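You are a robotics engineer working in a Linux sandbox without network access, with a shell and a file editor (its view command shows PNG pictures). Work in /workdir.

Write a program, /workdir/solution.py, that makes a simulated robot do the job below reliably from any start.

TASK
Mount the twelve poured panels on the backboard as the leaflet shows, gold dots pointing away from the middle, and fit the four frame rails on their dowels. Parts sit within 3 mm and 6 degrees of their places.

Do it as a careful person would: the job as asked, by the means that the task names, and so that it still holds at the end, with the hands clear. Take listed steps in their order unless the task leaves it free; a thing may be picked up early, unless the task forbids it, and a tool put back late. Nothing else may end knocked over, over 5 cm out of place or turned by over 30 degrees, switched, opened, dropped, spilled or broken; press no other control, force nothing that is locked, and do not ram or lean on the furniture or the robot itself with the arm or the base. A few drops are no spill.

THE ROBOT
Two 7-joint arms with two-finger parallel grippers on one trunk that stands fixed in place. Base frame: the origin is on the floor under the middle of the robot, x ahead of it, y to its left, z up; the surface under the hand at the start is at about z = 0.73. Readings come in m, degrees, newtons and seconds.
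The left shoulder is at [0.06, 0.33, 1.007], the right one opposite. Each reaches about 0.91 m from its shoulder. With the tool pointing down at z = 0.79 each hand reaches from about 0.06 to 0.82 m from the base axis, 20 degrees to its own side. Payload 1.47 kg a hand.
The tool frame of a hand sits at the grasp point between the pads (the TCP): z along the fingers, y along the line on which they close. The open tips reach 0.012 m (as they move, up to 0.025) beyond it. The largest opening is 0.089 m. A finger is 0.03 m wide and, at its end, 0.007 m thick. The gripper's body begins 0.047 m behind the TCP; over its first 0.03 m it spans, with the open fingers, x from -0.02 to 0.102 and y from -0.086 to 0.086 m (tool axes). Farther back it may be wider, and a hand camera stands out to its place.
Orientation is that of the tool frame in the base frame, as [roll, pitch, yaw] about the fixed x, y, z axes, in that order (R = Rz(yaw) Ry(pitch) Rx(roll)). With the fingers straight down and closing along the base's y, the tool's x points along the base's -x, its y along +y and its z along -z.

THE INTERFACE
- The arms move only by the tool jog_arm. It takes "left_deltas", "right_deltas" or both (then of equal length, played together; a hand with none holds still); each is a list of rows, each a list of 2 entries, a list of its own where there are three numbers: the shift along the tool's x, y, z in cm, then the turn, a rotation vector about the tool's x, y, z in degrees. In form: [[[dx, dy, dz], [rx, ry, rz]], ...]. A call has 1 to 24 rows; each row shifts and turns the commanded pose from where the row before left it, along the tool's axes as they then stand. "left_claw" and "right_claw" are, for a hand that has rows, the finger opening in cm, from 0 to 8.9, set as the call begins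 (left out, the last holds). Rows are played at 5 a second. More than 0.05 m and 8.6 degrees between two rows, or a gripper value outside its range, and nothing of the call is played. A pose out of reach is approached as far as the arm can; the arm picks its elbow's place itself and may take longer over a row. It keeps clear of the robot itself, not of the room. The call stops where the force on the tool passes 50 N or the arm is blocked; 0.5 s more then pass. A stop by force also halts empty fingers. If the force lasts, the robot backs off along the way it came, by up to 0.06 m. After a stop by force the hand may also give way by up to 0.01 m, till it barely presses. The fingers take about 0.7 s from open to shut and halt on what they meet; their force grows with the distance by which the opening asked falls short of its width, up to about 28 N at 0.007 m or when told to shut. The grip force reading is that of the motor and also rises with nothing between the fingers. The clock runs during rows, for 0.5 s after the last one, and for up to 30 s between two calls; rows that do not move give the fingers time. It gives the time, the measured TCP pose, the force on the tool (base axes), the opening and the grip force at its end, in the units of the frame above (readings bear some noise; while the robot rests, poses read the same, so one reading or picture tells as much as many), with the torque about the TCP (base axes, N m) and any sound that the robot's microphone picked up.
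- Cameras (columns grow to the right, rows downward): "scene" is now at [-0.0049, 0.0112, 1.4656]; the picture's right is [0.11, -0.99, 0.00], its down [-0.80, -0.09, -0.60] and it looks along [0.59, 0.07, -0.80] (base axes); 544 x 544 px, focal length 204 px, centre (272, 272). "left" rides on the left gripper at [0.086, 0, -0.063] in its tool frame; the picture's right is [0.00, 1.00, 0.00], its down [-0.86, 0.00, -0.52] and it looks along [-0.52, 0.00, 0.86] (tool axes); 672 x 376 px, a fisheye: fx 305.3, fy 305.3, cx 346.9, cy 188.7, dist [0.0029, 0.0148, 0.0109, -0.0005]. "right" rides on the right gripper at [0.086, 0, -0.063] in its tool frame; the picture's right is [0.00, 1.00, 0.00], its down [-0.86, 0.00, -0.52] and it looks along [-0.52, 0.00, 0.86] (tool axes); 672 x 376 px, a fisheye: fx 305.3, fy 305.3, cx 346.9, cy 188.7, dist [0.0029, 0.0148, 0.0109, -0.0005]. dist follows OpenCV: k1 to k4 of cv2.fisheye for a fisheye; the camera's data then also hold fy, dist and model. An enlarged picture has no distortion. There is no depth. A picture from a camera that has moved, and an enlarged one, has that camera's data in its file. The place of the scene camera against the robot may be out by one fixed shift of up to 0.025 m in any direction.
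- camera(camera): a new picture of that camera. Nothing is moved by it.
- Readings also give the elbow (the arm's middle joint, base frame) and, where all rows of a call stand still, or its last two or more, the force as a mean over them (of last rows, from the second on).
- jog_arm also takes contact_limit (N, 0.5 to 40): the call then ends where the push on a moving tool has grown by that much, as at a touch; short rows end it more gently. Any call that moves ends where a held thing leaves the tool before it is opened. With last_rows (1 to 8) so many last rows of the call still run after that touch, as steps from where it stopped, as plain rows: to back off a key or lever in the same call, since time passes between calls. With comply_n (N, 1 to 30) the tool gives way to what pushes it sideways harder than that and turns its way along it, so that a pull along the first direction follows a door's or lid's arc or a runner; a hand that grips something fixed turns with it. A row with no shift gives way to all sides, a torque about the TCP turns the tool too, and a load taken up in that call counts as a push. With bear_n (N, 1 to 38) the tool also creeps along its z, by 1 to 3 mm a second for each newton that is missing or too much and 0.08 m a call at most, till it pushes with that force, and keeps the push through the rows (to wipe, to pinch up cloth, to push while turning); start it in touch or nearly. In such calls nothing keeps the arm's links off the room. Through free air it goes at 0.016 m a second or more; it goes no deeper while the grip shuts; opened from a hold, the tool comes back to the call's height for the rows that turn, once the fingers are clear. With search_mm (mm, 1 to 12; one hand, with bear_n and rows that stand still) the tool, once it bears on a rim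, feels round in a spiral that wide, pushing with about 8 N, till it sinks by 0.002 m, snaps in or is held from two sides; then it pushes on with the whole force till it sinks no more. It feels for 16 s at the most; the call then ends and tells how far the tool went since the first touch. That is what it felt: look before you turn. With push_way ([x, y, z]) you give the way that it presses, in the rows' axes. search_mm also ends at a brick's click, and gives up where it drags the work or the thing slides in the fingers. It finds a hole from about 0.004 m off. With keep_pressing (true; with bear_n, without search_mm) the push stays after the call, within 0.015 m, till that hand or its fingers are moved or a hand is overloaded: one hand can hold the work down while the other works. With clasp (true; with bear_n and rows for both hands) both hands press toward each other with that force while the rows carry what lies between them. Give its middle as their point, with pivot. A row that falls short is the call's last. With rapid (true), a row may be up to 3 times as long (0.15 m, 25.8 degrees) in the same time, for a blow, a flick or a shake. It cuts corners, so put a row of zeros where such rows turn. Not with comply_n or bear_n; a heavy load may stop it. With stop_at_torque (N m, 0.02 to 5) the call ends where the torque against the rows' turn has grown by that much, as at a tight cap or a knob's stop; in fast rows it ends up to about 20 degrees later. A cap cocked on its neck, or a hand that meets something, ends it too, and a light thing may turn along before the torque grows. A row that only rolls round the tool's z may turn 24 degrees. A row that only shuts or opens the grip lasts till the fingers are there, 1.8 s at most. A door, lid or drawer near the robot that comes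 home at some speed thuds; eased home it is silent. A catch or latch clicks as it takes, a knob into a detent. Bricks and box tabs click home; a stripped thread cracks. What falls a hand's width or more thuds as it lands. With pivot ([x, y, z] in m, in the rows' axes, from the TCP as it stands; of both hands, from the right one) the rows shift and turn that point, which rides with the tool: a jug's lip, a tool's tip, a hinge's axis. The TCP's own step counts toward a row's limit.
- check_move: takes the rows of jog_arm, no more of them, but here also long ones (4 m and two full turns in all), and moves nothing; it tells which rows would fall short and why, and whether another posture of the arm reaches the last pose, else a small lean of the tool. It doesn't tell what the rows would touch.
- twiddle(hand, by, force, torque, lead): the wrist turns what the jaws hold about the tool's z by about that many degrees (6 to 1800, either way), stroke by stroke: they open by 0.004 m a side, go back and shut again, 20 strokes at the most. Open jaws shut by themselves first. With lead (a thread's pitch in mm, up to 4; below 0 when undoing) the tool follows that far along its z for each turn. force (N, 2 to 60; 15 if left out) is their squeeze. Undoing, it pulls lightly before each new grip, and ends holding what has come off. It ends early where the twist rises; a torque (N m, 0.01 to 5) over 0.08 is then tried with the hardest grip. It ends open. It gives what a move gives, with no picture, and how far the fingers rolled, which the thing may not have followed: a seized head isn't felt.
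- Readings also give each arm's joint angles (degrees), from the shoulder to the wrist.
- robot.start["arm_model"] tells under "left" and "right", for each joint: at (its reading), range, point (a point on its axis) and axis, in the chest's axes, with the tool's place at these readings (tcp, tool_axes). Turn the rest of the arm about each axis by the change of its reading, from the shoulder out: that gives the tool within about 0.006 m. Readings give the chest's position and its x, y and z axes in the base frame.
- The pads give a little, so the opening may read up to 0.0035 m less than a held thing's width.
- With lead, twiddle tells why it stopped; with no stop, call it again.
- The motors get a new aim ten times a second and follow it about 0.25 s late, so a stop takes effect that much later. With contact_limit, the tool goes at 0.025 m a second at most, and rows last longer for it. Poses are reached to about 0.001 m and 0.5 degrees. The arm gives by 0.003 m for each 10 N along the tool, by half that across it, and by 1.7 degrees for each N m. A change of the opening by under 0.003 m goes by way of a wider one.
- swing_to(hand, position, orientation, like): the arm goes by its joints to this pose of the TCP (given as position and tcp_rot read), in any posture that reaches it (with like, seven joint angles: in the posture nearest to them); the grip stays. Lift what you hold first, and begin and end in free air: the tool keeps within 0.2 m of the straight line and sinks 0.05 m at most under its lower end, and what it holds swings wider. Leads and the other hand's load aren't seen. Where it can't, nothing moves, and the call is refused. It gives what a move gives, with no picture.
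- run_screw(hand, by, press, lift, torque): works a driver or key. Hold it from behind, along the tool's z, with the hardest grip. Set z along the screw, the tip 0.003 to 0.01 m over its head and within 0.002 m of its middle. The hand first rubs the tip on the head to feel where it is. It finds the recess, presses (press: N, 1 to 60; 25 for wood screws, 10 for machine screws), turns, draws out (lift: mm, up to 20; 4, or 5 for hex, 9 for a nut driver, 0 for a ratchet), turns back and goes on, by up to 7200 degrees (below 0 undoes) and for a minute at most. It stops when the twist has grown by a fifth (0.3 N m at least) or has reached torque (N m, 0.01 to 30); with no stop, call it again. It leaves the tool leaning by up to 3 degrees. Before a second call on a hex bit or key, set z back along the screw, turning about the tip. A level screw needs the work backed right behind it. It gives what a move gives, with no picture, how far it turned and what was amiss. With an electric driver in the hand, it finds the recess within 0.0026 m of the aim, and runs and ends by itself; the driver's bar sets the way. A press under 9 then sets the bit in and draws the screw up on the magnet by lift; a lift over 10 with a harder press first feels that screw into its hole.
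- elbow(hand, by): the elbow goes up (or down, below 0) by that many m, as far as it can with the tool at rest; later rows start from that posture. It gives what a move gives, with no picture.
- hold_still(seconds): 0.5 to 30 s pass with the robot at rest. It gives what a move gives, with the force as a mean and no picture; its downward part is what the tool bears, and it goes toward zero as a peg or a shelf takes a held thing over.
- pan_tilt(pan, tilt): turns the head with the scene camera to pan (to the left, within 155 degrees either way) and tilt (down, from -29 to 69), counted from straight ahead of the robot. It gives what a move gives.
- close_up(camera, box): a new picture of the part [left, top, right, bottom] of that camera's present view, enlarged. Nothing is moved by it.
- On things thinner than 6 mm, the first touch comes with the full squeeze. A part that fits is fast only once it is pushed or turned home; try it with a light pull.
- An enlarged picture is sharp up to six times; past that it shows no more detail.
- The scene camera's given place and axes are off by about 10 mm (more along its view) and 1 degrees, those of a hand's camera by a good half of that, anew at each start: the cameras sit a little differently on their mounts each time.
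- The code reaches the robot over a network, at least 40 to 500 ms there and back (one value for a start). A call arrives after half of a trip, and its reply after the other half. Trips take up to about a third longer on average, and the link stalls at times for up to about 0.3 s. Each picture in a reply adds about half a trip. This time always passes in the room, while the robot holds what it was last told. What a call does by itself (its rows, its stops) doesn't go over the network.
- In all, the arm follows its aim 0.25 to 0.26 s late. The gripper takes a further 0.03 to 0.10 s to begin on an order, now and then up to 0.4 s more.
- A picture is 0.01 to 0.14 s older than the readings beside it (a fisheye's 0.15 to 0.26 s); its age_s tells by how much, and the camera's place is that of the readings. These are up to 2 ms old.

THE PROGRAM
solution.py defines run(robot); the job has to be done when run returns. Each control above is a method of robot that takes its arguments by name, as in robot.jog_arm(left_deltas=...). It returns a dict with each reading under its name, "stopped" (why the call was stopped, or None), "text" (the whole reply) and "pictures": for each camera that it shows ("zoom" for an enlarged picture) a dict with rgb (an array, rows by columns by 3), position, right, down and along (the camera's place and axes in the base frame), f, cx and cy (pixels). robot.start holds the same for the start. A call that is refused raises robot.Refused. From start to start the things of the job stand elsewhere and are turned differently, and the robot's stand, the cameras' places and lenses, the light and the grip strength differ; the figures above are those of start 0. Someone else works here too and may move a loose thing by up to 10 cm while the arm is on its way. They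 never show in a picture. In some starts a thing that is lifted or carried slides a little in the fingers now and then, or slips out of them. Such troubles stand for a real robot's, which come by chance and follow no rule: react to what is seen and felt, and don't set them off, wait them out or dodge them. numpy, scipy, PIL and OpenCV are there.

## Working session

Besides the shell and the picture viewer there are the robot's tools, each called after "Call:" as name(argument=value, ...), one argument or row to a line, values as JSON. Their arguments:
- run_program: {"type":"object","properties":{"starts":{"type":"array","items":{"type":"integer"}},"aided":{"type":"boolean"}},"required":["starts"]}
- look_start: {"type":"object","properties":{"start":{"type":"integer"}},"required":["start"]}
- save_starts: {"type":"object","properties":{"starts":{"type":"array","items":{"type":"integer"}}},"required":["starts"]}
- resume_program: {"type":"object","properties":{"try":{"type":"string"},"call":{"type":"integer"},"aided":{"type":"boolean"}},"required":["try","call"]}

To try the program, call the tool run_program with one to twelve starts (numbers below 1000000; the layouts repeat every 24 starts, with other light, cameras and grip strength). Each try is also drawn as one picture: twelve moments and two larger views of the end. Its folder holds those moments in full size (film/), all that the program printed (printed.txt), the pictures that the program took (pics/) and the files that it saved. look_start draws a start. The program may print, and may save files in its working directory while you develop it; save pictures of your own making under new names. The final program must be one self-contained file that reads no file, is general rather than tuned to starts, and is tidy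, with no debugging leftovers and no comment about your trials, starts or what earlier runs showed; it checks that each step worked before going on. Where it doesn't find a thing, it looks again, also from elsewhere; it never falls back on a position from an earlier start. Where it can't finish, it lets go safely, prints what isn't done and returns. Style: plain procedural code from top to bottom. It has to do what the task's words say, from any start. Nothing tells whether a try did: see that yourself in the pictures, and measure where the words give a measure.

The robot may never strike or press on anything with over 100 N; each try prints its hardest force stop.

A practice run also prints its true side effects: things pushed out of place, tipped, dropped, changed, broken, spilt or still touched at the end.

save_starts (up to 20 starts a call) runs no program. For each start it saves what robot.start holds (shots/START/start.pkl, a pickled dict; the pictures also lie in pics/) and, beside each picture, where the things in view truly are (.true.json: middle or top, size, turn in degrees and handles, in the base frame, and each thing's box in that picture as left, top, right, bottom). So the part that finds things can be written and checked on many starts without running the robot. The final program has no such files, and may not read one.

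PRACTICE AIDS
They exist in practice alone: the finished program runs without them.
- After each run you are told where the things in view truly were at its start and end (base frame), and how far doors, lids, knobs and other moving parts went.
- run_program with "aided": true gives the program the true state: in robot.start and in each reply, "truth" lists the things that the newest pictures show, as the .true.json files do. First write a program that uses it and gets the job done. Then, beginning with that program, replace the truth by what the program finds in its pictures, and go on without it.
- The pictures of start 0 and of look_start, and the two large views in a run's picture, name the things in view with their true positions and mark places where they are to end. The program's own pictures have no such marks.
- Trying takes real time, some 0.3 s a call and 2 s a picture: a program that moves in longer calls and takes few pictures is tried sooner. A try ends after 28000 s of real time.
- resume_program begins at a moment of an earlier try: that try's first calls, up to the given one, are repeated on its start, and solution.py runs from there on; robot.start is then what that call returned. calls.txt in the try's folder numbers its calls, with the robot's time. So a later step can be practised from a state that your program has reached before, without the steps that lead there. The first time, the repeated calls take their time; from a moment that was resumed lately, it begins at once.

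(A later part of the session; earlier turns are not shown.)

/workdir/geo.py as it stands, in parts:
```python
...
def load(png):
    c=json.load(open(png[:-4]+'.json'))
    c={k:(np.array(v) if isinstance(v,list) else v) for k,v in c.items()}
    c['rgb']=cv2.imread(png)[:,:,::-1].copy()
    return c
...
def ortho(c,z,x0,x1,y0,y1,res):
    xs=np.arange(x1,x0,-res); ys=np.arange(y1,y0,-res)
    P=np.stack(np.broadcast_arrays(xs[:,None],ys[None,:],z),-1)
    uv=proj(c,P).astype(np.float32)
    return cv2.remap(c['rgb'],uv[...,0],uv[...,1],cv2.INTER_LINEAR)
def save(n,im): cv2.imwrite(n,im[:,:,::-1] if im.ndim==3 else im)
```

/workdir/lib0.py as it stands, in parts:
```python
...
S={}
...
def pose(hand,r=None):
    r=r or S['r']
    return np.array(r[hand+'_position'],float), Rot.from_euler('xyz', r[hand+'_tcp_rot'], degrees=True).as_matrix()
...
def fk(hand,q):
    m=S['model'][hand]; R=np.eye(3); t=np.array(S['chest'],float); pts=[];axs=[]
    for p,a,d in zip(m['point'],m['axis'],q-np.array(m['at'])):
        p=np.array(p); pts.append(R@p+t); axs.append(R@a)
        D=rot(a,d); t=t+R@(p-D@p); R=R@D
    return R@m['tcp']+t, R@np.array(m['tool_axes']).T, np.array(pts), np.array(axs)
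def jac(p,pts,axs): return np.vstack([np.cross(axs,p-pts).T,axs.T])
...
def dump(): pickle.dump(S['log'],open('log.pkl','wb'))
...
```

View /workdir/v/m.png

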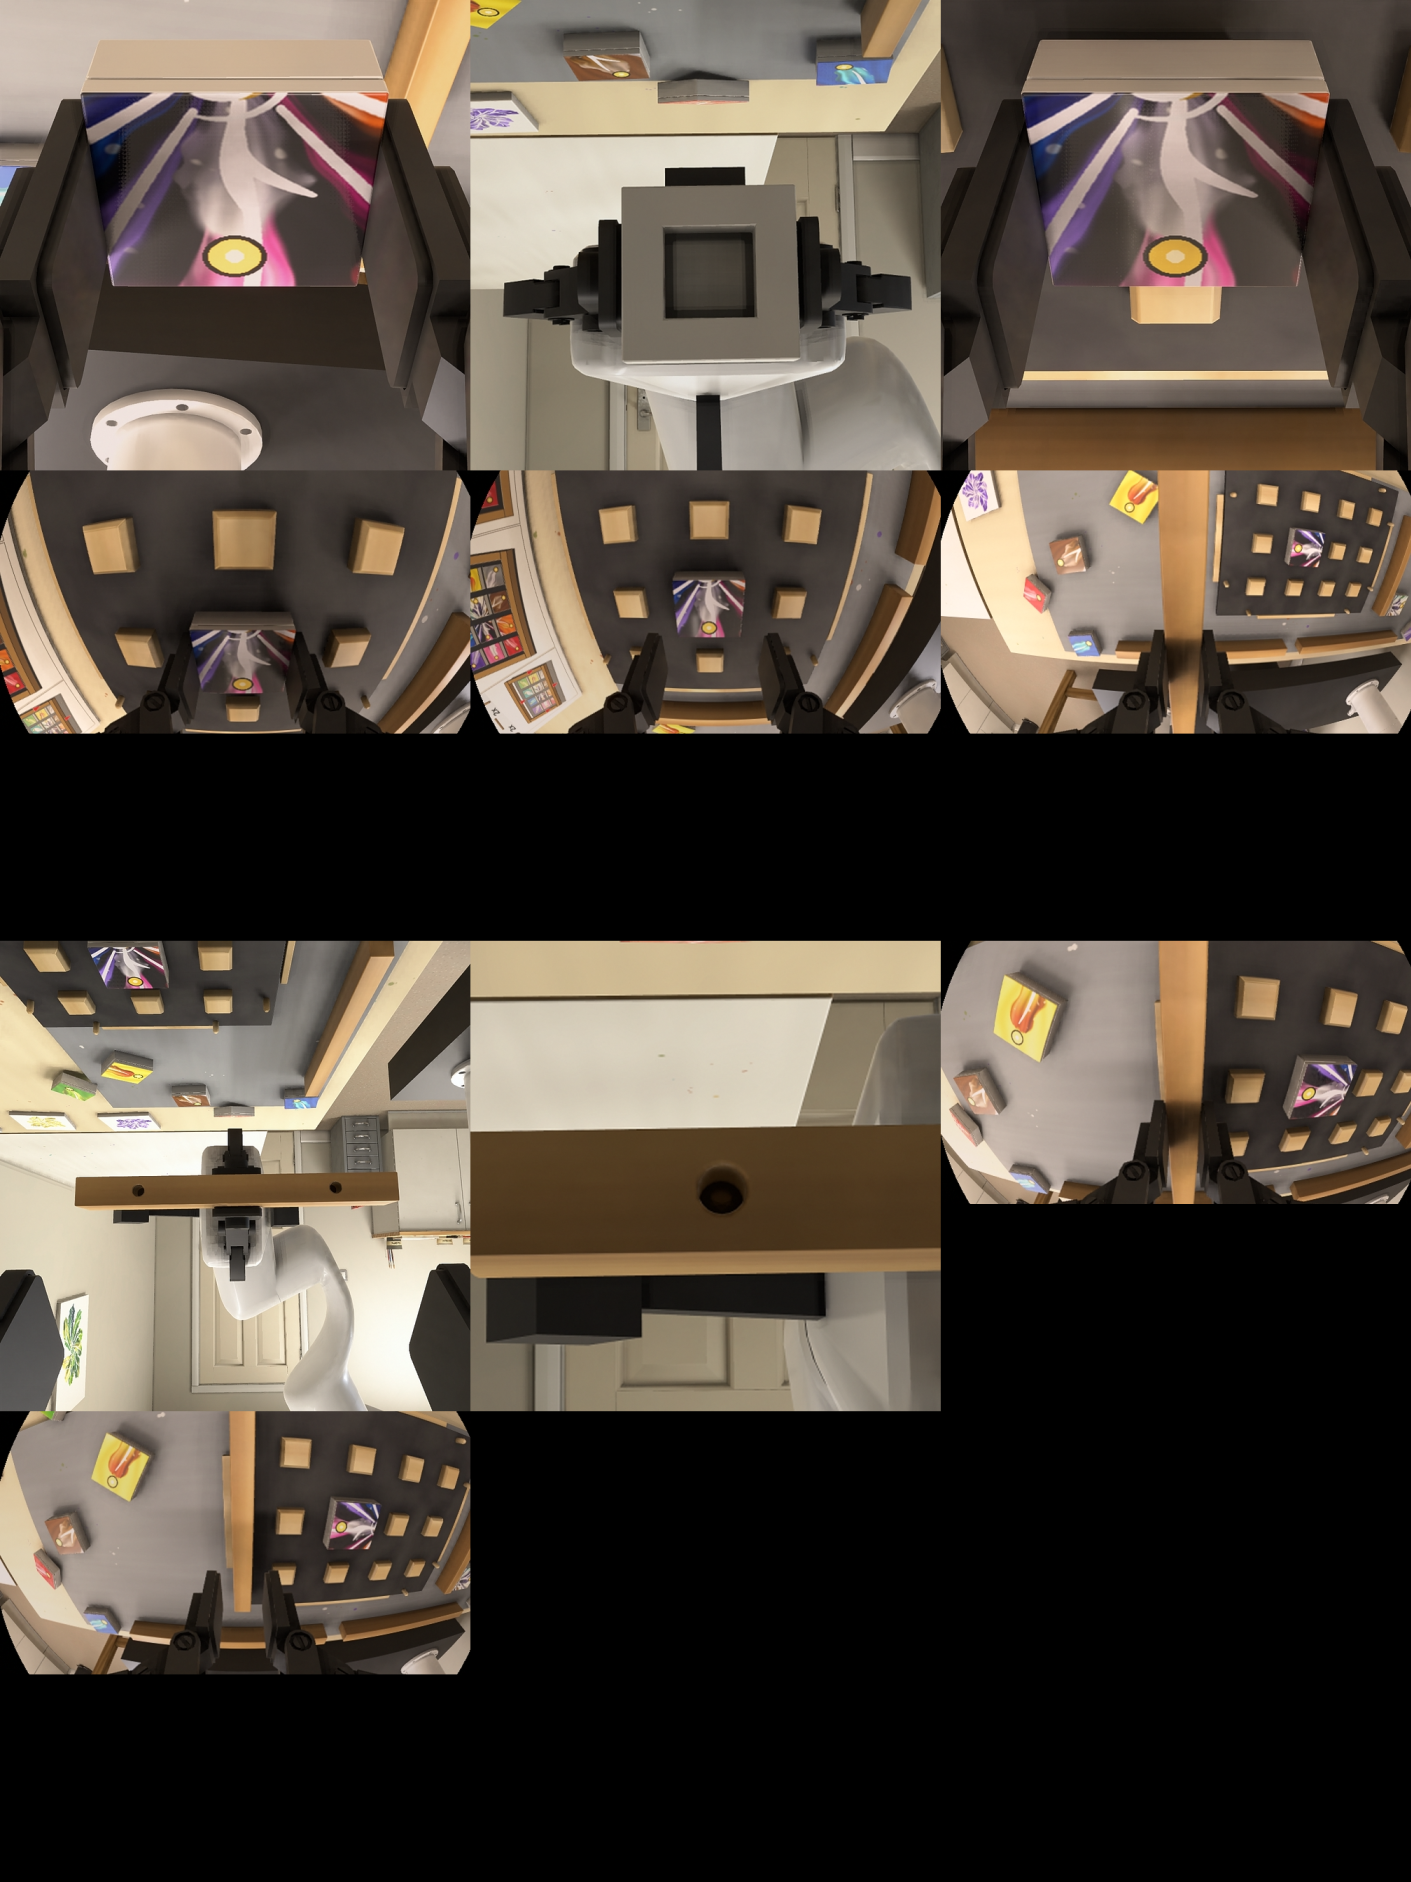

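```bash
cd /workdir; cat > mn.py <<'E'
exec(open('lib0.py').read())
np.set_printoptions(suppress=True,linewidth=150)
st=pickle.load(open('shots/0/start.pkl','rb')); S['model']=st['arm_model']; S['chest']=st['chest position']
def follow(hand,q,p1,R1,n=40):
    p0,R0,_,_=fk(hand,q); rv=cv2.Rodrigues(R1@R0.T)[0].ravel(); q=q.copy()
    for t in np.linspace(0,1,n)[1:]:
        for it in range(2):
            pp,RR,pts,axs=fk(hand,q)
            e=np.r_[p0+t*(p1-p0)-pp,cv2.Rodrigues(cv2.Rodrigues(rv*t)[0]@R0@RR.T)[0].ravel()]
            J=jac(pp,pts,axs); q+=np.degrees(J.T@np.linalg.solve(J@J.T+1e-6*np.eye(6),e))
    return q
for f in ('006',):
    log=[l for l in pickle.load(open(f'runs/{f}_start0/log.pkl','rb')) if l[0]!='pic']
    for a,b in zip(log,log[1:]):
        if b[0]!='go': continue
        h=b[1]; q0=np.array(a[4][h+'_joint angles']); q1=np.array(b[4][h+'_joint angles'])
        if np.abs(q1-q0).max()<8: continue
        p,R=pose(h,b[4]); pf,Rf,pts,_=fk(h,q1)
        print(np.round(q0),'->',np.round(q1),'pred',np.round(follow(h,q0,p,R)),'fkerr',np.round((pf-p)*1000,1))
E
python3 mn.py; python3 - <<'E'
import pickle,numpy as np
for s in range(0,24,3):
    d=pickle.load(open(f'/workdir/shots/{s}/start.pkl','rb')); p=d['pictures']
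    print(s,d['right_joint angles'],d['right_elbow'],d['left_joint angles'],p['left']['f'],p['left']['cx'],p['right']['f'],p['scene']['f'])
E
```

```text
[ 12.   0. -13. 138.   0.  42.   6.] -> [ 11.   7. -12. 140.   3.  33.   4.] pred [ 11.   7. -12. 140.   3.  33.   4.] fkerr [-0.3  0.1 -0.2]
[ 11.  12. -11. 140.   5.  28.   2.] -> [ 11.  -5. -12. 134.  -2.  51.   7.] pred [ 11.  -5. -12. 134.  -2.  51.   7.] fkerr [-0.1  0.5 -0.6]
[ 11.  -5. -12. 134.  -2.  51.   7.] -> [ 111.  -33. -107.  144.   76.   61. -152.] pred [ 113.  -30. -110.  144.   78.   65. -153.] fkerr [-0.1  0.4  0. ]
[ 111.  -33. -107.  144.   76.   61. -152.] -> [ 163.  -21. -131.  119.  -21.   49.  -46.] pred [ 167.  -20. -135.  119.  -18.   48.  -47.] fkerr [-0.2  1.  -0.3]
[ 163.  -21. -131.  119.  -21.   49.  -46.] -> [ 160.  -32. -128.  120.  -37.   45.  -35.] pred [ 168.  -28. -137.  121.  -29.   42.  -40.] fkerr [-0.1 -0.4 -0. ]
[ 161.  -36. -129.  119.  -40.   45.  -33.] -> [ 154.  -30. -120.  119.  -34.   50.  -36.] pred [ 155.  -29. -121.  119.  -33.   50.  -37.] fkerr [0.3 0.3 0.3]
[ 154.  -30. -120.  119.  -34.   50.  -36.] -> [ 134.   -3. -123.  136.   -3.   42.   13.] pred [ 136.   -3. -125.  136.   -3.   42.   13.] fkerr [ 0.1 -0.1 -0.1]
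[ 134.   -3. -123.  136.   -3.   42.   13.] -> [ 144.  -16. -134.  138.  -22.   32.   27.] pred [ 142.  -17. -133.  138.  -24.   32.   28.] fkerr [-0.1 -0.2  0.1]
[ 144.  -17. -135.  137.  -23.   33.   27.] -> [ 136.   12. -128.  128.   11.   61.    2.] pred [ 138.   12. -129.  127.   11.   61.    2.] fkerr [-0.2  0.4 -0.1]
[ 136.   12. -128.  128.   11.   61.    2.] -> [ 142.  -14. -141.  143.   86.   82.  -64.] pred [ 146.  -13. -144.  143.   87.   83.  -64.] fkerr [-0.2  0.2  0.1]
[ 142.  -14. -141.  143.   86.   82.  -64.] -> [ 140.   -4. -135.  155.   94.   85.  -68.] pred [ 143.   -4. -137.  155.   94.   85.  -68.] fkerr [-0.4 -0.  -0.1]
[ 140.   -4. -135.  155.   94.   85.  -68.] -> [ 141.   -9. -122.  128.  -10.   47.   25.] pred [ 138.  -10. -119.  128.  -11.   47.   26.] fkerr [-0.   0.5 -0.1]
[ 141.   -9. -122.  128.  -10.   47.   25.] -> [ 146.  -19. -128.  130.  -23.   40.   35.] pred [ 147.  -18. -129.  131.  -22.   40.   34.] fkerr [ 0.1 -0.1  0.3]
[ 149.  -22. -132.  130.  -27.   38.   37.] -> [ 138.  -10. -119.  128.  -12.   47.   27.] pred [ 141.   -9. -122.  128.  -11.   47.   26.] fkerr [-0.3 -0.3  0.2]
0 [65.5, -31.4, -37.3, 123.6, -18.6, 82.7, -145.1] [0.0394, -0.4512, 1.2823] [60.8, -21.0, -21.7, 118.0, -7.7, 81.7, -138.5] 305.3 346.9 305.3 204.5
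3 [60.8, -30.9, -44.9, 130.8, -22.3, 73.5, -153.1] [0.0346, -0.452, 1.279] [40.4, -10.7, -12.8, 116.7, -2.4, 73.8, -151.5] 305.3 346.9 305.3 209.6
6 [72.9, -45.5, -40.5, 125.5, -27.6, 91.9, -139.0] [0.038, -0.5131, 1.2401] [51.7, -8.3, -22.1, 116.6, -3.3, 71.1, -149.1] 305.3 346.9 305.3 203.5
9 [82.5, -24.2, -49.4, 119.6, -18.6, 77.4, -140.1] [0.0866, -0.425, 1.2876] [39.9, -8.9, -12.5, 123.1, -2.1, 65.6, -151.6] 305.3 346.9 305.3 261.8
12 [61.0, -23.2, -33.8, 122.6, -13.0, 77.3, -147.7] [0.0498, -0.4105, 1.2931] [87.0, -32.4, -50.5, 117.9, -24.5, 84.6, -136.2] 305.3 346.9 305.3 255.6
15 [68.2, -27.6, -45.4, 127.1, -20.0, 74.0, -148.0] [0.0533, -0.4406, 1.2852] [37.1, -22.4, -15.2, 120.0, -5.8, 81.7, -156.2] 305.3 346.9 305.3 240.2
18 [66.3, -32.8, -39.0, 127.4, -20.3, 79.9, -144.2] [0.0403, -0.4558, 1.2731] [61.3, -24.7, -22.8, 119.7, -9.4, 83.4, -138.6] 305.3 346.9 305.3 229.6
21 [29.1, -16.2, -6.5, 126.9, -1.9, 69.2, -156.4] [0.0368, -0.3504, 1.3005] [78.8, -34.3, -45.7, 121.9, -23.9, 84.1, -138.8] 305.3 346.9 305.3 259.2
```

```bash
mkdir -p /workdir/src; cd /workdir/src; cat > p0_head.py <<'E'
"""Mounts the twelve poured panels and the four frame rails on the backboard.

Poses are 4 x 4 matrices in the base frame; lengths are in m and angles in degrees.
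The board's frame lies on the middle of its top, with x away from the robot and z up.
A part's frame lies in its middle, with z up as it is mounted; a rail runs along its x.
"""
import itertools

import cv2
import numpy as np
from numpy.linalg import inv, norm
from scipy.optimize import least_squares
from scipy.spatial.transform import Rotation

HANDS = ("left", "right")
OUTWARD = {"left": 1, "right": -1}

# The kit.
PANEL = np.array([0.025, 0.025, 0.008])         # half sizes
LONG_RAIL = np.array([0.149, 0.009, 0.014])
SHORT_RAIL = np.array([0.0985, 0.009, 0.014])
BOARD = np.array([0.122, 0.154, 0.005])         # with the battens round it
PITCH = 0.064
CELLS = np.array([(i * PITCH, j * PITCH, 0) for i in (1, 0, -1) for j in (1.5, 0.5, -0.5, -1.5)])
BLOCK_WIDTH, BLOCK_HEIGHT, DOWEL_HEIGHT = 0.0245, 0.006, 0.012
MAT_THICKNESS = 0.011
TABLE_GUESS = 0.73

# The hand.
OPEN = 0.089
FINGER_HALF_WIDTH = 0.015
HOVER = 0.065
STRETCH_MARGIN = 0.008

state = {}


class Trouble(Exception):
    """A step didn't work; the message says which."""


E
cat > p1_geo.py <<'E'
# ---------------------------------------------------------------- geometry

def shift(x=0.0, y=0.0, z=0.0):
    pose = np.eye(4)
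    pose[:3, 3] = x, y, z
    return pose


def twist(six):
    """The pose with this shift and this rotation vector (radians)."""
    pose = shift(*six[:3])
    pose[:3, :3] = cv2.Rodrigues(np.array(six[3:], float))[0]
    return pose


def turn(axis, degrees):
    return twist(np.radians(degrees) * np.eye(6)[3 + "xyz".index(axis)])


def six_of(pose):
    return np.r_[pose[:3, 3], Rotation.from_matrix(pose[:3, :3]).as_rotvec()]


def apart(a, b):
    """Distance and angle between two poses."""
    six = six_of(inv(a) @ b)
    return norm(six[:3]), np.degrees(norm(six[3:]))


def moved_to(pose, position):
    return shift(*(position - pose[:3, 3])) @ pose


def apply(pose, points):
    return np.asarray(points) @ pose[:3, :3].T + pose[:3, 3]


def tilt_of(pose):
    return np.degrees(np.arccos(np.clip(pose[2, 2], -1, 1)))


def corners(half):
    return np.array(list(itertools.product((-1, 1), repeat=3))) * half


def box_points(low, high, step):
    """Points all over the faces of a box."""
    ticks = [np.linspace(a, b, 2 + int(abs(b - a) / step)) for a, b in zip(low, high)]
    points = np.stack(np.meshgrid(*ticks), -1).reshape(-1, 3)
    return points[(np.isclose(points, low) | np.isclose(points, high)).any(1)]


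def gap(points, boxes):
    """Least distance from the points to the boxes (pose, half size); negative inside one."""
    middle = (points.min(0) + points.max(0)) / 2
    radius = norm(points - middle, axis=1).max()
    least = 0.05
    for pose, half in boxes:
        if (np.abs((middle - pose[:3, 3]) @ pose[:3, :3]) - half).max() - radius < least:
            out = np.abs((points - pose[:3, 3]) @ pose[:3, :3]) - half
            least = min(least, (norm(np.maximum(out, 0), axis=1) + np.minimum(out.max(1), 0)).min())
    return least


DOWN = turn("y", 180)


# ---------------------------------------------------------------- the arms' geometry

def learn_arms(start):
    chest = shift(*start["chest position"])
    chest[:3, :3] = np.array(start["chest axes"]).T
    for hand in HANDS:
        model = start["arm_model"][hand]
        axes = np.array(model["axis"]) @ chest[:3, :3].T
        axes /= norm(axes, axis=1)[:, None]
        points = apply(chest, model["point"])
        tip = shift(*model["tcp"])
        tip[:3, :3] = Rotation.from_matrix(np.array(model["tool_axes"]).T).as_matrix()
        tip = chest @ tip
        wrist = apply(inv(tip), points[4])
        state[hand] = {
            "at": np.array(model["at"]), "range": np.array(model["range"]), "axes": axes,
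            "points": points, "tip": tip, "cross": np.cross(np.eye(3), axes[:, None]),
            "shoulder": points[1], "wrist back": -wrist[2], "wrist out": norm(wrist[:2]),
            "length": norm(points[3] - points[1]) + norm(points[4] - points[3]), "load": None}


def forward(hand, angles):
    """The tool's pose, and each joint's point and axis, at these joint angles."""
    arm = state[hand]
    change = np.radians(angles - arm["at"])[:, None, None]
    turns = np.eye(3) + np.sin(change) * arm["cross"] + (1 - np.cos(change)) * arm["cross"] @ arm["cross"]
    pose, points, axes = np.eye(4), np.empty((7, 3)), np.empty((7, 3))
    for k in range(7):
        points[k], axes[k] = apply(pose, arm["points"][k]), pose[:3, :3] @ arm["axes"][k]
        pose[:3, :3] = pose[:3, :3] @ turns[k]
        pose[:3, 3] = points[k] - pose[:3, :3] @ arm["points"][k]
    return pose @ arm["tip"], points, axes


def spare_reach(hand, poses):
    """How much longer the arm could stretch at these tool poses."""
    arm = state[hand]
    way = poses[..., :3, 2]
    line = poses[..., :3, 3] - arm["wrist back"] * way - arm["shoulder"]
    along = (line * way).sum(-1)
    across = norm(line - along[..., None] * way, axis=-1) - arm["wrist out"]
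    return arm["length"] - STRETCH_MARGIN - np.hypot(along, across)


def posture(hand, pose):
    """Joint angles for a tool pose, with the elbow up and never out to the side; or None."""
    if spare_reach(hand, pose) < 0:
        return None
    arm, side = state[hand], OUTWARD[hand]
    line = pose[:3, 3] - arm["wrist back"] * pose[:3, 2] - arm["shoulder"]
    far = np.hypot(line[0], line[1])
    angles = np.array([np.degrees(np.arctan2(line[1], line[0])) * arm["axes"][0, 2],
                       150 * (far - 0.42), 0, 200 - 180 * far, 0, 60, 0])
    now, _, axes = forward(hand, angles)
    angles[6] = np.degrees(np.arctan2(np.cross(now[:3, 0], pose[:3, 0]) @ axes[6], now[:3, 0] @ pose[:3, 0]))
    elbow_limit = max(side * arm["shoulder"][1] + 0.02, side * (arm["shoulder"][1] + 0.6 * line[1]))
    for _ in range(40):
        now, points, axes = forward(hand, angles)
        excess = max(0.0, side * points[3, 1] - elbow_limit)
        error = np.r_[pose[:3, 3] - now[:3, 3], 0.3 * cv2.Rodrigues(pose[:3, :3] @ now[:3, :3].T)[0].ravel(),
                      -0.004 * np.radians(angles[2]), -0.1 * excess]
        slope = np.zeros((8, 7))
        slope[:3], slope[3:6], slope[6, 2] = np.cross(axes, now[:3, 3] - points).T, 0.3 * axes.T, 0.004
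        slope[7, :3] = 0.1 * side * np.cross(axes[:3], points[3] - points[:3])[:, 1] * (excess > 0)
        step = np.degrees(np.linalg.solve(slope.T @ slope + 1e-5 * np.eye(7), slope.T @ error))
        angles += step * min(1.0, 20 / (np.abs(step).max() + 1e-9))
        if np.abs(step).max() < 0.3:
            break
    angles[6] = (angles[6] + 180) % 360 - 180
    in_range = np.all(angles > arm["range"][:, 0] + 8) and np.all(angles < arm["range"][:, 1] - 8)
    return angles if norm(error[:6]) < 0.003 and in_range and angles[5] > 15 and angles[3] > 25 else None


def tip_reach(opening):
    """How far the fingertips stand beyond the TCP at this opening."""
    return np.sqrt(0.055 ** 2 - (opening / 2 - 0.009) ** 2) - 0.030


def finger_points(opening):
    key = ("fingers", round(opening, 3))
    if key not in state:
        inner, tip = opening / 2, tip_reach(opening)
        finger = np.vstack([
            box_points((-FINGER_HALF_WIDTH, inner, tip - 0.02), (FINGER_HALF_WIDTH, inner + 0.007, tip), 0.004),
            box_points((-FINGER_HALF_WIDTH, inner, tip - 0.04), (FINGER_HALF_WIDTH, inner + 0.012, tip - 0.02), 0.01),
            box_points((-0.012, inner, -0.047), (0.012, inner + 0.035, tip - 0.04), 0.012)])
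        state[key] = np.vstack([finger, finger * (1, -1, 1)])
    return state[key]


BODY_POINTS = np.vstack([box_points((-0.02, -0.086, -0.077), (0.102, 0.086, -0.047), 0.02),
                         box_points((-0.045, -0.086, -0.16), (0.11, 0.086, -0.077), 0.03),
                         box_points((-0.055, -0.055, -0.3), (0.055, 0.055, -0.16), 0.04)])


def obstacles(but=None):
    """Everything known to stand in the room, as boxes."""
    parts = [(part["pose"], part["half"]) for part in state["parts"]
             if part is not but and part["pose"] is not None]
    return list(state["furniture"].values()) + parts


def room_for_hand(pose, opening, boxes):
    """The fingers' clearance at a pose; the hand's body has to keep 6 mm more."""
    return min(gap(apply(pose, finger_points(opening)), boxes), gap(apply(pose, BODY_POINTS), boxes) - 0.006)


def leg(hand, start, goal, start_angles=None):
    """Tool poses with their postures along a straight line, turning as the joints allow; or None."""
    first = posture(hand, start) if start_angles is None else start_angles
    last = posture(hand, goal)
    if first is None or last is None:
        return None
    count = int(max(apart(start, goal)[0] / 0.04, np.abs(last - first).max() / 15)) + 1
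    steps = []
    for share in np.arange(1, count) / count:
        pose = forward(hand, first + share * (last - first))[0]
        pose = moved_to(pose, start[:3, 3] + share * (goal - start)[:3, 3])
        steps.append((pose, posture(hand, pose)))
    steps.append((goal, last))
    before = first
    for _, angles in steps:
        if angles is None or np.abs(angles - before).max() > 60:
            return None
        before = angles
    return steps


def route(hand, start, goal, opening, load=None, start_angles=None):
    """The lowest clear way between two tool poses; load is (part, its pose in the tool's frame)."""
    part, held = load or (None, None)
    boxes = obstacles(but=part)
    carried = apply(held, box_points(-part["half"], part["half"], 0.012)) if load else None

    def room(pose):
        free = room_for_hand(pose, opening, boxes)
        return min(free, gap(apply(pose, carried), boxes)) if load else free

    needed = min(0.012, room(start) - 0.002, room(goal) - 0.002)
    lane = state["board"][0, 3] - 0.06
    for rise, back in itertools.product((0, 0.03, 0.07, 0.12, 0.18), (1.0, lane, lane - 0.08)):
        height = min(start[2, 3], goal[2, 3]) + rise
        stops = [start] + [moved_to(end, np.array([min(end[0, 3], back), end[1, 3], max(end[2, 3], height)]))
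                           for end in (start, goal)] + [goal]
        steps, here, angles = [], start, start_angles
        for stop in stops[1:]:
            if stop is goal or min(np.abs(stop - here).max(), np.abs(stop - goal).max()) > 1e-6:
                more = leg(hand, here, stop, angles)
                if more is None or any(room(pose) < needed for pose, _ in more):
                    break
                steps.append(more)
                here, angles = more[-1]
        else:
            return steps
    return None


E
cat > p4_plan.py <<'E'
# ---------------------------------------------------------------- planning grips

def is_panel(part):
    return part["half"] is PANEL


def grip_choices(part):
    """Ways to hold a part from its top, as (cost, tool pose in the part's frame)."""
    half = part["half"]
    if is_panel(part):
        spins, offsets, depths = (0, 90, 180, 270), (0, -0.007, 0.007), (0.013, 0.010, 0.007)
    else:
        spins, depths = (0, 180), (0.020, 0.015, 0.011)
        offsets = np.r_[np.arange(0, half[0] - 0.05, 0.025), -np.arange(0.025, half[0] - 0.05, 0.025)]
    choices = []
    for spin, lean, offset, depth in itertools.product(spins, (0, 10, -10, 20, -20, 30, 40, 50), offsets, depths):
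        dip = FINGER_HALF_WIDTH * np.sin(np.radians(lean))
        grip = (turn("z", spin) @ shift(offset - dip, 0, half[2] - depth + abs(dip)) @ DOWN
                @ turn("y", lean) @ shift(0, 0, -tip_reach(2 * half[1])))
        cost = (lean / 25) ** 2 + abs(lean) / 40 + (depths[0] - depth) * 250 + (offset / half[0]) ** 2 * 5
        choices.append((cost, grip))
    return choices


def cheapest(hand, choices):
    """Of (cost, tool pose, ...), those in reach, with a tight reach added to the cost."""
    spare = spare_reach(hand, np.array([choice[1] for choice in choices]))
    return [(choice[0] + 40 * max(0, 0.025 - left),) + choice[1:]
            for choice, left in zip(choices, spare) if left > 0.002]


def ways_to_take(hand, part, pose, grip):
    """Tool poses for taking a part with a grip; the closing fingers square up a small slant."""
    return cheapest(hand, [((abs(roll) / 10) ** 2 + abs(roll) / 10,
                            pose @ squared(grip, roll) @ grip) for roll in (0, 8, -8, 16, -16, 24, -24)])


def squared(grip, degrees):
    """A turn about the part's level axis that runs along the pads."""
    return twist(np.r_[0, 0, 0, np.radians(degrees) * np.cross(grip[:3, 1], (0, 0, 1))])


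def above(pose, part_pose, part):
    """The tool pose from which a part is let down to part_pose, or to which it is lifted from there."""
    lowest = apply(part_pose, corners(part["half"]))[:, 2].min()
    return shift(z=max(0.02, state["board"][2, 3] + 0.042 - lowest)) @ pose


def hover_pose(pose):
    return pose @ shift(z=-HOVER)


def try_take(hand, part, part_pose, pose):
    """(extra cost, opening) if the hand can come in, grip and lift at this tool pose; else None."""
    boxes = obstacles(but=part)
    width = 2 * np.abs(apply(inv(pose) @ part_pose, corners(part["half"]))[:, 1]).max()
    own = [(part_pose, part["half"])]
    best = None
    for play in (0.007, 0.005, 0.003):
        opening = min(OPEN, width + 2 * play)
        free = min(room_for_hand(pose, opening, boxes), room_for_hand(pose, 2 * part["half"][1], boxes))
        if free > 0.0012 and gap(apply(pose, BODY_POINTS), own) > 0.008:
            free = min([free] + [room_for_hand(pose @ shift(z=-back), opening, boxes) for back in (0.015, 0.03, HOVER)])
            cost = (0.007 - play) * 150 + max(0, 0.0025 - free) * 600
            if free > 0.0012 and (best is None or cost < best[0]):
                best = cost, opening
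            if free > 0.0025:
                break
    if best and all(posture(hand, stop) is not None
                    for stop in (pose, hover_pose(pose), above(pose, part_pose, part))):
        return best
    return None


def release_opening(part):
    return 2 * part["half"][1] + 0.0055


def can_set_down(hand, part, part_pose, pose):
    boxes = obstacles(but=part)
    stops = (pose, above(pose, part_pose, part), pose @ shift(z=-0.015), pose @ shift(z=-0.03), hover_pose(pose))
    return (all(room_for_hand(stop, release_opening(part), boxes) > 0.0005 for stop in stops)
            and all(posture(hand, stop) is not None for stop in (stops[0], stops[1], stops[-1])))


def plan_move(part, part_pose, goals, hands=HANDS, limit=np.inf):
    """The cheapest way to bring a part to one of the goals (cost, pose) in one grip; or None."""
    queue = []
    for hand, (grip_cost, grip) in itertools.product(hands, grip_choices(part)):
        puts = cheapest(hand, [(cost, goal @ grip, goal) for cost, goal in goals])
        if puts:
            for (take_cost, take), (put_cost, _, goal) in itertools.product(ways_to_take(hand, part, part_pose, grip), puts):
                queue.append({"cost": grip_cost + take_cost + put_cost, "hand": hand, "grip": grip,
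                              "take": take, "goal": goal})
    best, takes, puts = None, {}, {}
    for plan in sorted(queue, key=lambda plan: plan["cost"]):
        if plan["cost"] >= limit:
            break
        hand, take, goal, grip = plan["hand"], plan["take"], plan["goal"], plan["grip"]
        if (hand, id(goal), id(grip)) not in puts:
            puts[hand, id(goal), id(grip)] = can_set_down(hand, part, goal, goal @ grip)
        if not puts[hand, id(goal), id(grip)]:
            continue
        if id(take) not in takes:
            takes[id(take)] = try_take(hand, part, part_pose, take)
        if takes[id(take)] is None or plan["cost"] + takes[id(take)][0] >= limit:
            continue
        if route(hand, above(take, part_pose, part), above(goal @ grip, goal, part),
                 2 * part["half"][1], (part, inv(grip))):
            best = dict(plan, cost=plan["cost"] + takes[id(take)][0], opening=takes[id(take)][1])
            limit = best["cost"] - 0.2
    return best


E
cd ..; python3 - <<'E'
from geo import *
import glob
# rough board position in each start, from the left start picture
out={}
t=np.zeros((78,98),np.float32)
for i in (-1,0,1):
    for j in (-1.5,-.5,.5,1.5):
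        cv2.rectangle(t,(int(round(48.5+j*64/3-3.5)),int(round(38.5+i*64/3-3.5))),(int(round(48.5+j*64/3+3.5)),int(round(38.5+i*64/3+3.5))),1,-1)
for s in range(24):
    d=pickle.load(open(f'shots/{s}/start.pkl','rb')); r=[]
    for n in ('left','right','scene'):
        o=ortho(d['pictures'][n],0.755,0.2,1.0,-0.5,0.5,0.003).astype(np.float32)
        m=cv2.matchTemplate(o[...,0],t,cv2.TM_CCOEFF_NORMED); _,v,_,l=cv2.minMaxLoc(m)
        r.append((round(v,2),round(1.0-(l[1]+38.5)*.003,3),round(0.5-(l[0]+48.5)*.003,3)))
    print(s,r); b=max(r); out[s]=(round((b[1]-.495)/.05)*.05+.495,round(b[2]/.05)*.05)
pickle.dump(out,open('boards.pkl','wb'))
ims=[]
for s in (0,3,4,7,9,15,16,19):
    d=pickle.load(open(f'shots/{s}/start.pkl','rb')); bx,by=out[s]
    ims.append(ortho(d['pictures']['left'],0.735,bx-.3,bx+.3,by-.65,by+.65,0.002))
save('v/m.png',np.vstack([np.hstack([ims[i][:299,:650],ims[i+1][:299,:650]]) for i in (0,2,4)]))
E
df -h /workdir | tail -1
```

```text
0 [(0.84, 0.494, 0.048), (0.77, 0.491, 0.048), (0.81, 0.504, 0.076)]
1 [(0.76, 0.645, 0.102), (0.72, 0.653, 0.102), (0.71, 0.623, 0.12)]
2 [(0.77, 0.491, 0.051), (0.77, 0.497, 0.06), (0.76, 0.486, 0.051)]
3 [(0.81, 0.554, 0.045), (0.68, 0.536, 0.042), (0.81, 0.557, 0.036)]
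4 [(0.79, 0.599, 0.148), (0.66, 0.597, 0.139), (0.76, 0.597, 0.127)]
5 [(0.8, 0.645, -0.003), (0.72, 0.647, -0.009), (0.67, 0.635, 0.004)]
6 [(0.72, 0.708, -0.012), (0.51, 0.699, 0.004), (0.65, 0.662, -0.009)]
7 [(0.79, 0.603, 0.15), (0.73, 0.599, 0.156), (0.74, 0.579, 0.165)]
8 [(0.76, 0.699, -0.003), (0.74, 0.702, -0.006), (0.64, 0.711, 0.021)]
9 [(0.69, 0.593, 0.048), (0.75, 0.593, 0.051), (0.78, 0.623, 0.03)]
10 [(0.79, 0.647, 0.007), (0.73, 0.65, 0.013), (0.77, 0.621, 0.027)]
11 [(0.8, 0.641, 0.093), (0.74, 0.641, 0.096), (0.79, 0.668, 0.108)]
12 [(0.74, 0.705, 0.099), (0.61, 0.705, 0.105), (0.75, 0.708, 0.093)]
13 [(0.73, 0.635, 0.004), (0.65, 0.647, 0.004), (0.76, 0.662, 0.007)]
14 [(0.78, 0.647, 0.105), (0.66, 0.645, 0.096), (0.72, 0.645, 0.105)]
15 [(0.79, 0.536, 0.051), (0.69, 0.542, 0.039), (0.78, 0.533, 0.079)]
16 [(0.79, 0.5, 0.102), (0.78, 0.494, 0.099), (0.8, 0.542, 0.102)]
17 [(0.7, 0.645, 0.102), (0.59, 0.656, 0.108), (0.73, 0.623, 0.123)]
18 [(0.81, 0.497, 0.054), (0.77, 0.494, 0.06), (0.8, 0.51, 0.057)]
19 [(0.82, 0.494, 0.099), (0.73, 0.494, 0.123), (0.77, 0.494, 0.108)]
20 [(0.79, 0.593, 0.048), (0.7, 0.587, 0.039), (0.75, 0.623, 0.073)]
21 [(0.78, 0.591, 0.15), (0.73, 0.603, 0.153), (0.78, 0.617, 0.159)]
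22 [(0.77, 0.641, 0.048), (0.72, 0.645, 0.051), (0.67, 0.635, 0.07)]
23 [(0.72, 0.641, 0.001), (0.68, 0.645, -0.012), (0.78, 0.65, 0.007)]
/dev/vda        252G  1.5G   80G   2% /
```

View /workdir/v/m.png

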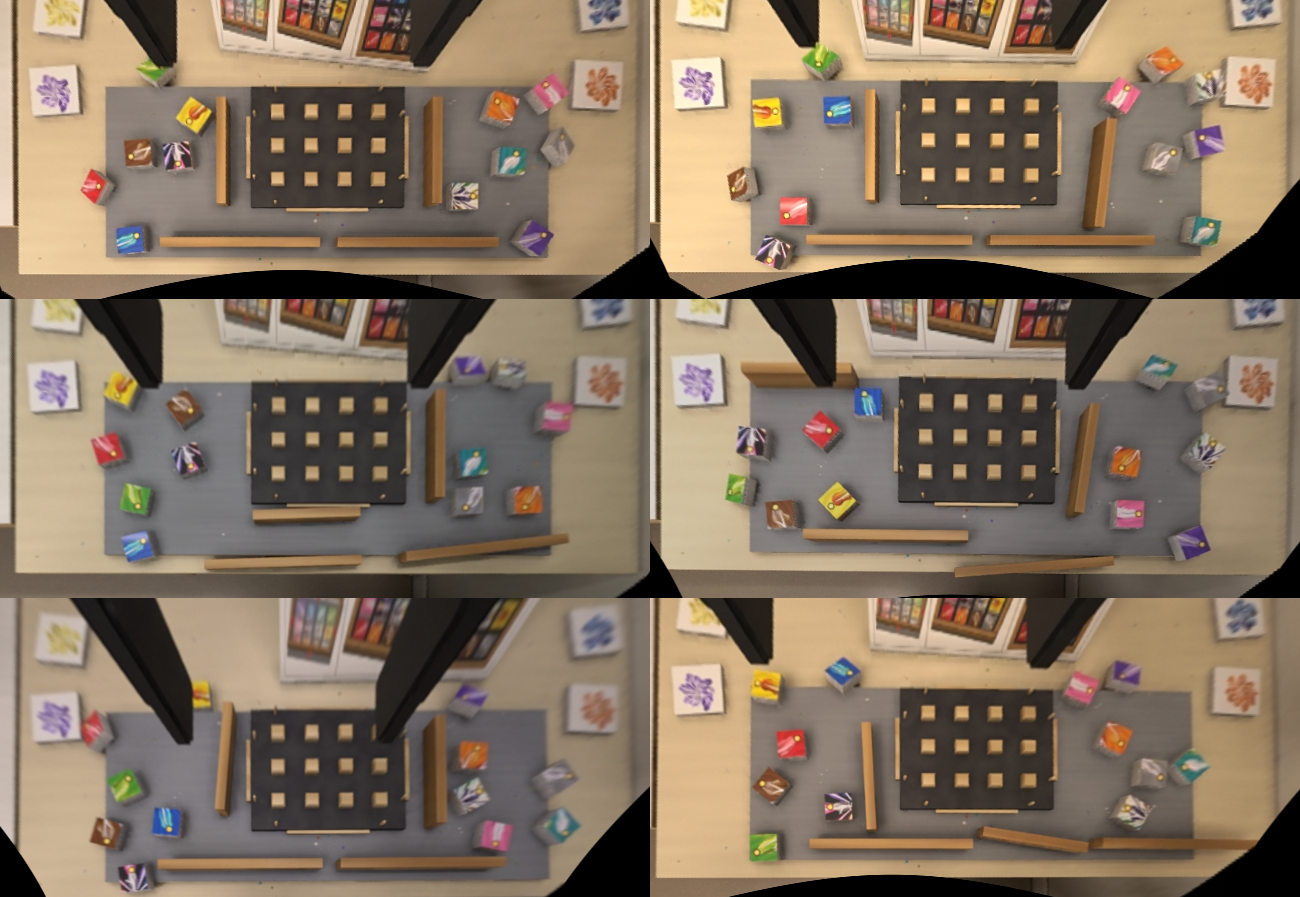

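```bash
cd /workdir; cat >> src/p4_plan.py <<'E'
def seats(part, place):
    """The goals (cost, pose) for mounting a part; a rail may go on either way round, and a little aslant."""
    if is_panel(part):
        return [(0.0, place)]
    mouth = shift(z=-part["half"][2])
    return [(abs(slant) * 0.8, place @ mouth @ turn("x", slant) @ inv(mouth) @ turn("z", spin))
            for spin in (0, 180) for slant in (0, 4, -4, 8, -8, 12, -12, 16, -16)]


def resting_places(part):
    """Free places where a part can lie for a moment, as (cost, pose)."""
    board, half = state["board"], part["half"]
    mat, mat_half = state["furniture"]["mat"]
    others = [box for box in obstacles(but=part) if box[0] is not mat]
    outline = box_points(-half, half, 0.015) + (0, 0, 0.002)
    places = []
    for spin in (0, 90):
        extent = np.abs(apply(turn("z", spin), corners(half))).max(0)
        span = mat_half - extent - 0.004
        for x, y in itertools.product(np.linspace(-span[0], span[0], 12), np.linspace(-span[1], span[1], 29)):
            pose = mat @ shift(x, y, mat_half[2] + half[2]) @ turn("z", spin)
            clear = all(norm((pose - other)[:2, 3]) > 0.05 or apart(pose, other)[1] > 45 for _, other in places)
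            if clear and gap(apply(pose, outline), [box for box in others if box[1][2] < 0.1]) > 0.014:
                places += [(0.0, pose), (0.0, pose @ turn("z", 180))]
    if is_panel(part):
        for cell in CELLS:
            pose = board @ shift(*cell) @ shift(z=half[2])
            if gap(apply(pose, outline), [(other["pose"], other["half"]) for other in state["parts"]
                                          if other is not part and other["pose"] is not None]) > 0.01:
                places += [(2.0, pose @ turn("z", spin)) for spin in (0, 90, 180, 270)]
    return places


def rough_cost(part, part_pose, goals, taking):
    """A lower bound of plan_move's cost, from the arms' reach alone."""
    costs, grips = map(np.array, zip(*grip_choices(part)))
    best = np.inf
    for hand in HANDS:
        rolls = (0, 8, -8, 16, -16, 24, -24) if taking else (0,)
        take = np.min([np.where(spare_reach(hand, part_pose @ grips @ turn("x", roll)) > 0, abs(roll) / 10, np.inf)
                       for roll in rolls], axis=0)
        put = np.min([np.where(spare_reach(hand, goal @ grips) > 0, cost, np.inf) for cost, goal in goals], axis=0)
        best = min(best, (costs + take + put).min())
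    return best


def plan_part(part, place):
    """The next move toward a part's place: straight there, or by way of a resting place; or None."""
    goals = seats(part, place)
    best = plan_move(part, part["pose"], goals)
    limit = best["cost"] - REGRIP_COST if best else np.inf
    if limit <= 0:
        return dict(best, final=True)
    rests = [(cost + rough_cost(part, part["pose"], [(0, rest)], True) + rough_cost(part, rest, goals, False)
              + 3 * apart(rest, place)[0], cost, rest) for cost, rest in resting_places(part)]
    best = best and dict(best, final=True)
    tried = 0
    for bound, cost, rest in sorted(rests, key=lambda entry: entry[0]):
        tried += 1
        if bound >= limit or (tried > 12 and best) or tried > 60:
            break
        second = plan_move(part, rest, goals, limit=limit - cost)
        first = second and plan_move(part, part["pose"], [(cost, rest)], limit=limit - second["cost"])
        if first:
            best, limit = dict(first, final=False), first["cost"] + second["cost"] - 0.5
    return best


E
python3 - <<'E'
import re
s=open('/workdir/src/p4_plan.py').read()
s=s.replace('''    half = part["half"]
    if is_panel(part):
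        spins''','''    half = part["half"]
    if ("grips", half[0]) in state:
        return state["grips", half[0]]
    if is_panel(part):
        spins''').replace("        choices.append((cost, grip))\n    return choices","        choices.append((cost, grip))\n    state[\"grips\", half[0]] = choices\n    return choices")
open('/workdir/src/p4_plan.py','w').write(s)
s=open('/workdir/src/p0_head.py').read()
s=s.replace("STRETCH_MARGIN = 0.008\n","STRETCH_MARGIN = 0.008\nREGRIP_COST = 3.0\n")
open('/workdir/src/p0_head.py','w').write(s)
E
cat > devlib.py <<'E'
NAMES='purple blue teal green pink black white yellow red orange brown grey'.split()
def true_pose(t,board):
    T=shift(*t['centre']); rail='rail' in t['name']
    if t['tilt']>80 and rail: return T@turn('z',t['yaw'])@turn('x',90)
    R=turn('z',t['yaw']+(0 if rail else 90))
    if t['tilt']:
        x,y=np.array(t['centre'][:2])-board[:2,3]
        ex=np.array([x-0.115,y-0.44,-y-0.44,-x-0.225]); w=np.exp(ex/0.004); w/=w.sum()
        d=np.array([w[0]-w[3],w[1]-w[2],0]); d/=norm(d)
        if rail: d=R[:3,0]*np.sign(R[:3,0]@d)
        R=twist(np.r_[0,0,0,np.cross([0,0,1],d)*np.radians(t['tilt'])])@R
    return T@R
def fake_world(things,board):
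    state['board']=board
    state['furniture']={'table':(board@shift(0.1,0,-0.021-0.2),np.array([0.36,0.6,0.2])),
      'mat':(board@shift(-0.055,0,-0.0155),np.array([0.17,0.44,0.0055])),
      'board':(board@shift(z=-0.005),BOARD),
      'leaflet':(board@shift(0.15,0,-0.021)@turn('y',25)@shift(0.05,0,0.12),np.array([0.05,0.21,0.12])),
      'wall':(board@shift(y=-1.13),np.array([2,0.5,2]))}
    parts=[]
    for n in NAMES:
        t=[t for t in things if t['name'].startswith(n)][0]
        parts.append({'name':n,'half':PANEL,'pose':true_pose(t,board)})
    for t in things:
        if 'rail' in t['name']: parts.append({'name':t['name'].split()[0],'half':LONG_RAIL if 'long' in t['name'] else SHORT_RAIL,'pose':true_pose(t,board)})
    state['parts']=parts
def things_of(s):
    import json
    th={}
    for c in ['scene','left','right']:
        for t in json.load(open(f'/workdir/shots/{s%24}/pics/000_{c}.true.json'))['things']: th[(t['name'],tuple(t['centre']))]=t
    return list(th.values())
def describe(part,plan):
    g=plan['grip']; lean=np.degrees(np.arcsin(g[2,0]))
    roll=apart(plan['take'],part['pose']@g)[1]
    return f"{plan['hand'][0]}{plan['cost']:.1f}"+(f" l{lean:.0f}" if abs(lean)>1 else '')+(f" r{roll:.0f}" if roll>1 else '')+(f" s{tilt_of(plan['goal']):.0f}" if tilt_of(plan['goal'])>1 else '')+('' if plan['final'] else ' REST')
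E
cat > plantest.py <<'E'
import sys,pickle,time
for f in ('src/p0_head','src/p1_geo','src/p4_plan','devlib'): exec(open(f+'.py').read())
boards=pickle.load(open('boards.pkl','rb'))
for s in map(int,sys.argv[1:]):
    state.clear(); learn_arms(pickle.load(open(f'shots/{s}/start.pkl','rb')))
    B=shift(*boards[s],0.751); fake_world(things_of(s),B); out=[]; t0=time.time()
    P=state['parts']; jobs=[(P[k],B@shift(*CELLS[k])@shift(z=0.008)) for k in range(12)]
    L=sorted([p for p in P if p['name']=='long'],key=lambda p:-p['pose'][1,3]); Sh=sorted([p for p in P if p['name']=='short'],key=lambda p:-p['pose'][1,3])
    jobs+=[(L[0],B@shift(0.108,0,0.014)@turn('z',90)),(Sh[0],B@shift(0,0.14,0.014)),(Sh[1],B@shift(0,-0.14,0.014)),(L[1],B@shift(-0.108,0,0.014)@turn('z',90))]
    for part,place in jobs:
        if tilt_of(part['pose'])>60: out.append(part['name']+':TIPPED'); part['pose']=place; continue
        d=[]
        for k in range(3):
            plan=plan_part(part,place)
            if not plan: d.append('NONE!!!'); break
            d.append(describe(part,plan)); part['pose']=plan['goal']
            if plan['final']: break
        if len(d)>1 or not plan or plan['cost']>1.5: out.append(part['name']+':'+' > '.join(d))
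        part['pose']=place
    print(s,np.round(boards[s],2),f'{time.time()-t0:.0f}s','; '.join(out),flush=True)
E
export OMP_NUM_THREADS=1 OPENBLAS_NUM_THREADS=1; (timeout 550 python3 plantest.py 0 1 2 3 4 5 6 > v/a.txt 2>&1 & timeout 550 python3 plantest.py 7 8 9 10 11 12 > v/b.txt 2>&1; wait); cat v/a.txt v/b.txt
```

```text
0 [0.5  0.05] 11s long:l2.3; short:l2.3; short:l2.3; long:l2.3
1 [0.64 0.1 ] 29s purple:r0.0 REST > l0.0; teal:r3.9 l-20 r8; green:l3.0 l30 REST > r0.4 l-10; long:l6.4 l10 s4; short:l2.3; short:r2.3; long:l2.3
2 [0.5  0.05] 11s long:l2.3; short:l2.3; short:l2.3; long:l2.3
3 [0.55 0.05] 10s long:l2.3; short:l2.3; short:l2.3; long:l2.3
4 [0.6  0.15] 13s purple:r1.7 l-20 REST > l0.0; pink:r2.6 l30; white:r1.1 l20 REST > l0.0; long:l2.3; short:l2.3; short:l2.3; long:l2.3
5 [0.64 0.  ] 19s purple:r1.8 l-20; teal:r1.9 l20 REST > r0.4 l10; green:l1.8 l-20; long:l7.3 l10 s4; short:l2.3; short:r2.3; long:r2.3
6 [0.7 0. ] 34s purple:r1.1 l20 REST > l0.6 l-10; blue:l2.3 l-10; teal:r3.9 l-20 r8; green:l4.4 l40; white:r8.6 l40 r16; long:l19.1 l40 s16; short:l6.9 l-20 r16; short:r2.3; long:l2.3
7 [0.6  0.15] 9s long:l2.3; short:l2.3; short:l2.3; long:l2.3
8 [0.7 0. ] 34s purple:l4.0 l30; blue:l8.6 l40 r16; teal:r3.1 l-10 r8; green:l2.4 l10 REST > r0.6 l-10; yellow:l3.5 l30 REST > r0.0; long:r19.1 l40 s16; short:l2.3; short:r6.4 r16; long:l2.3
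```

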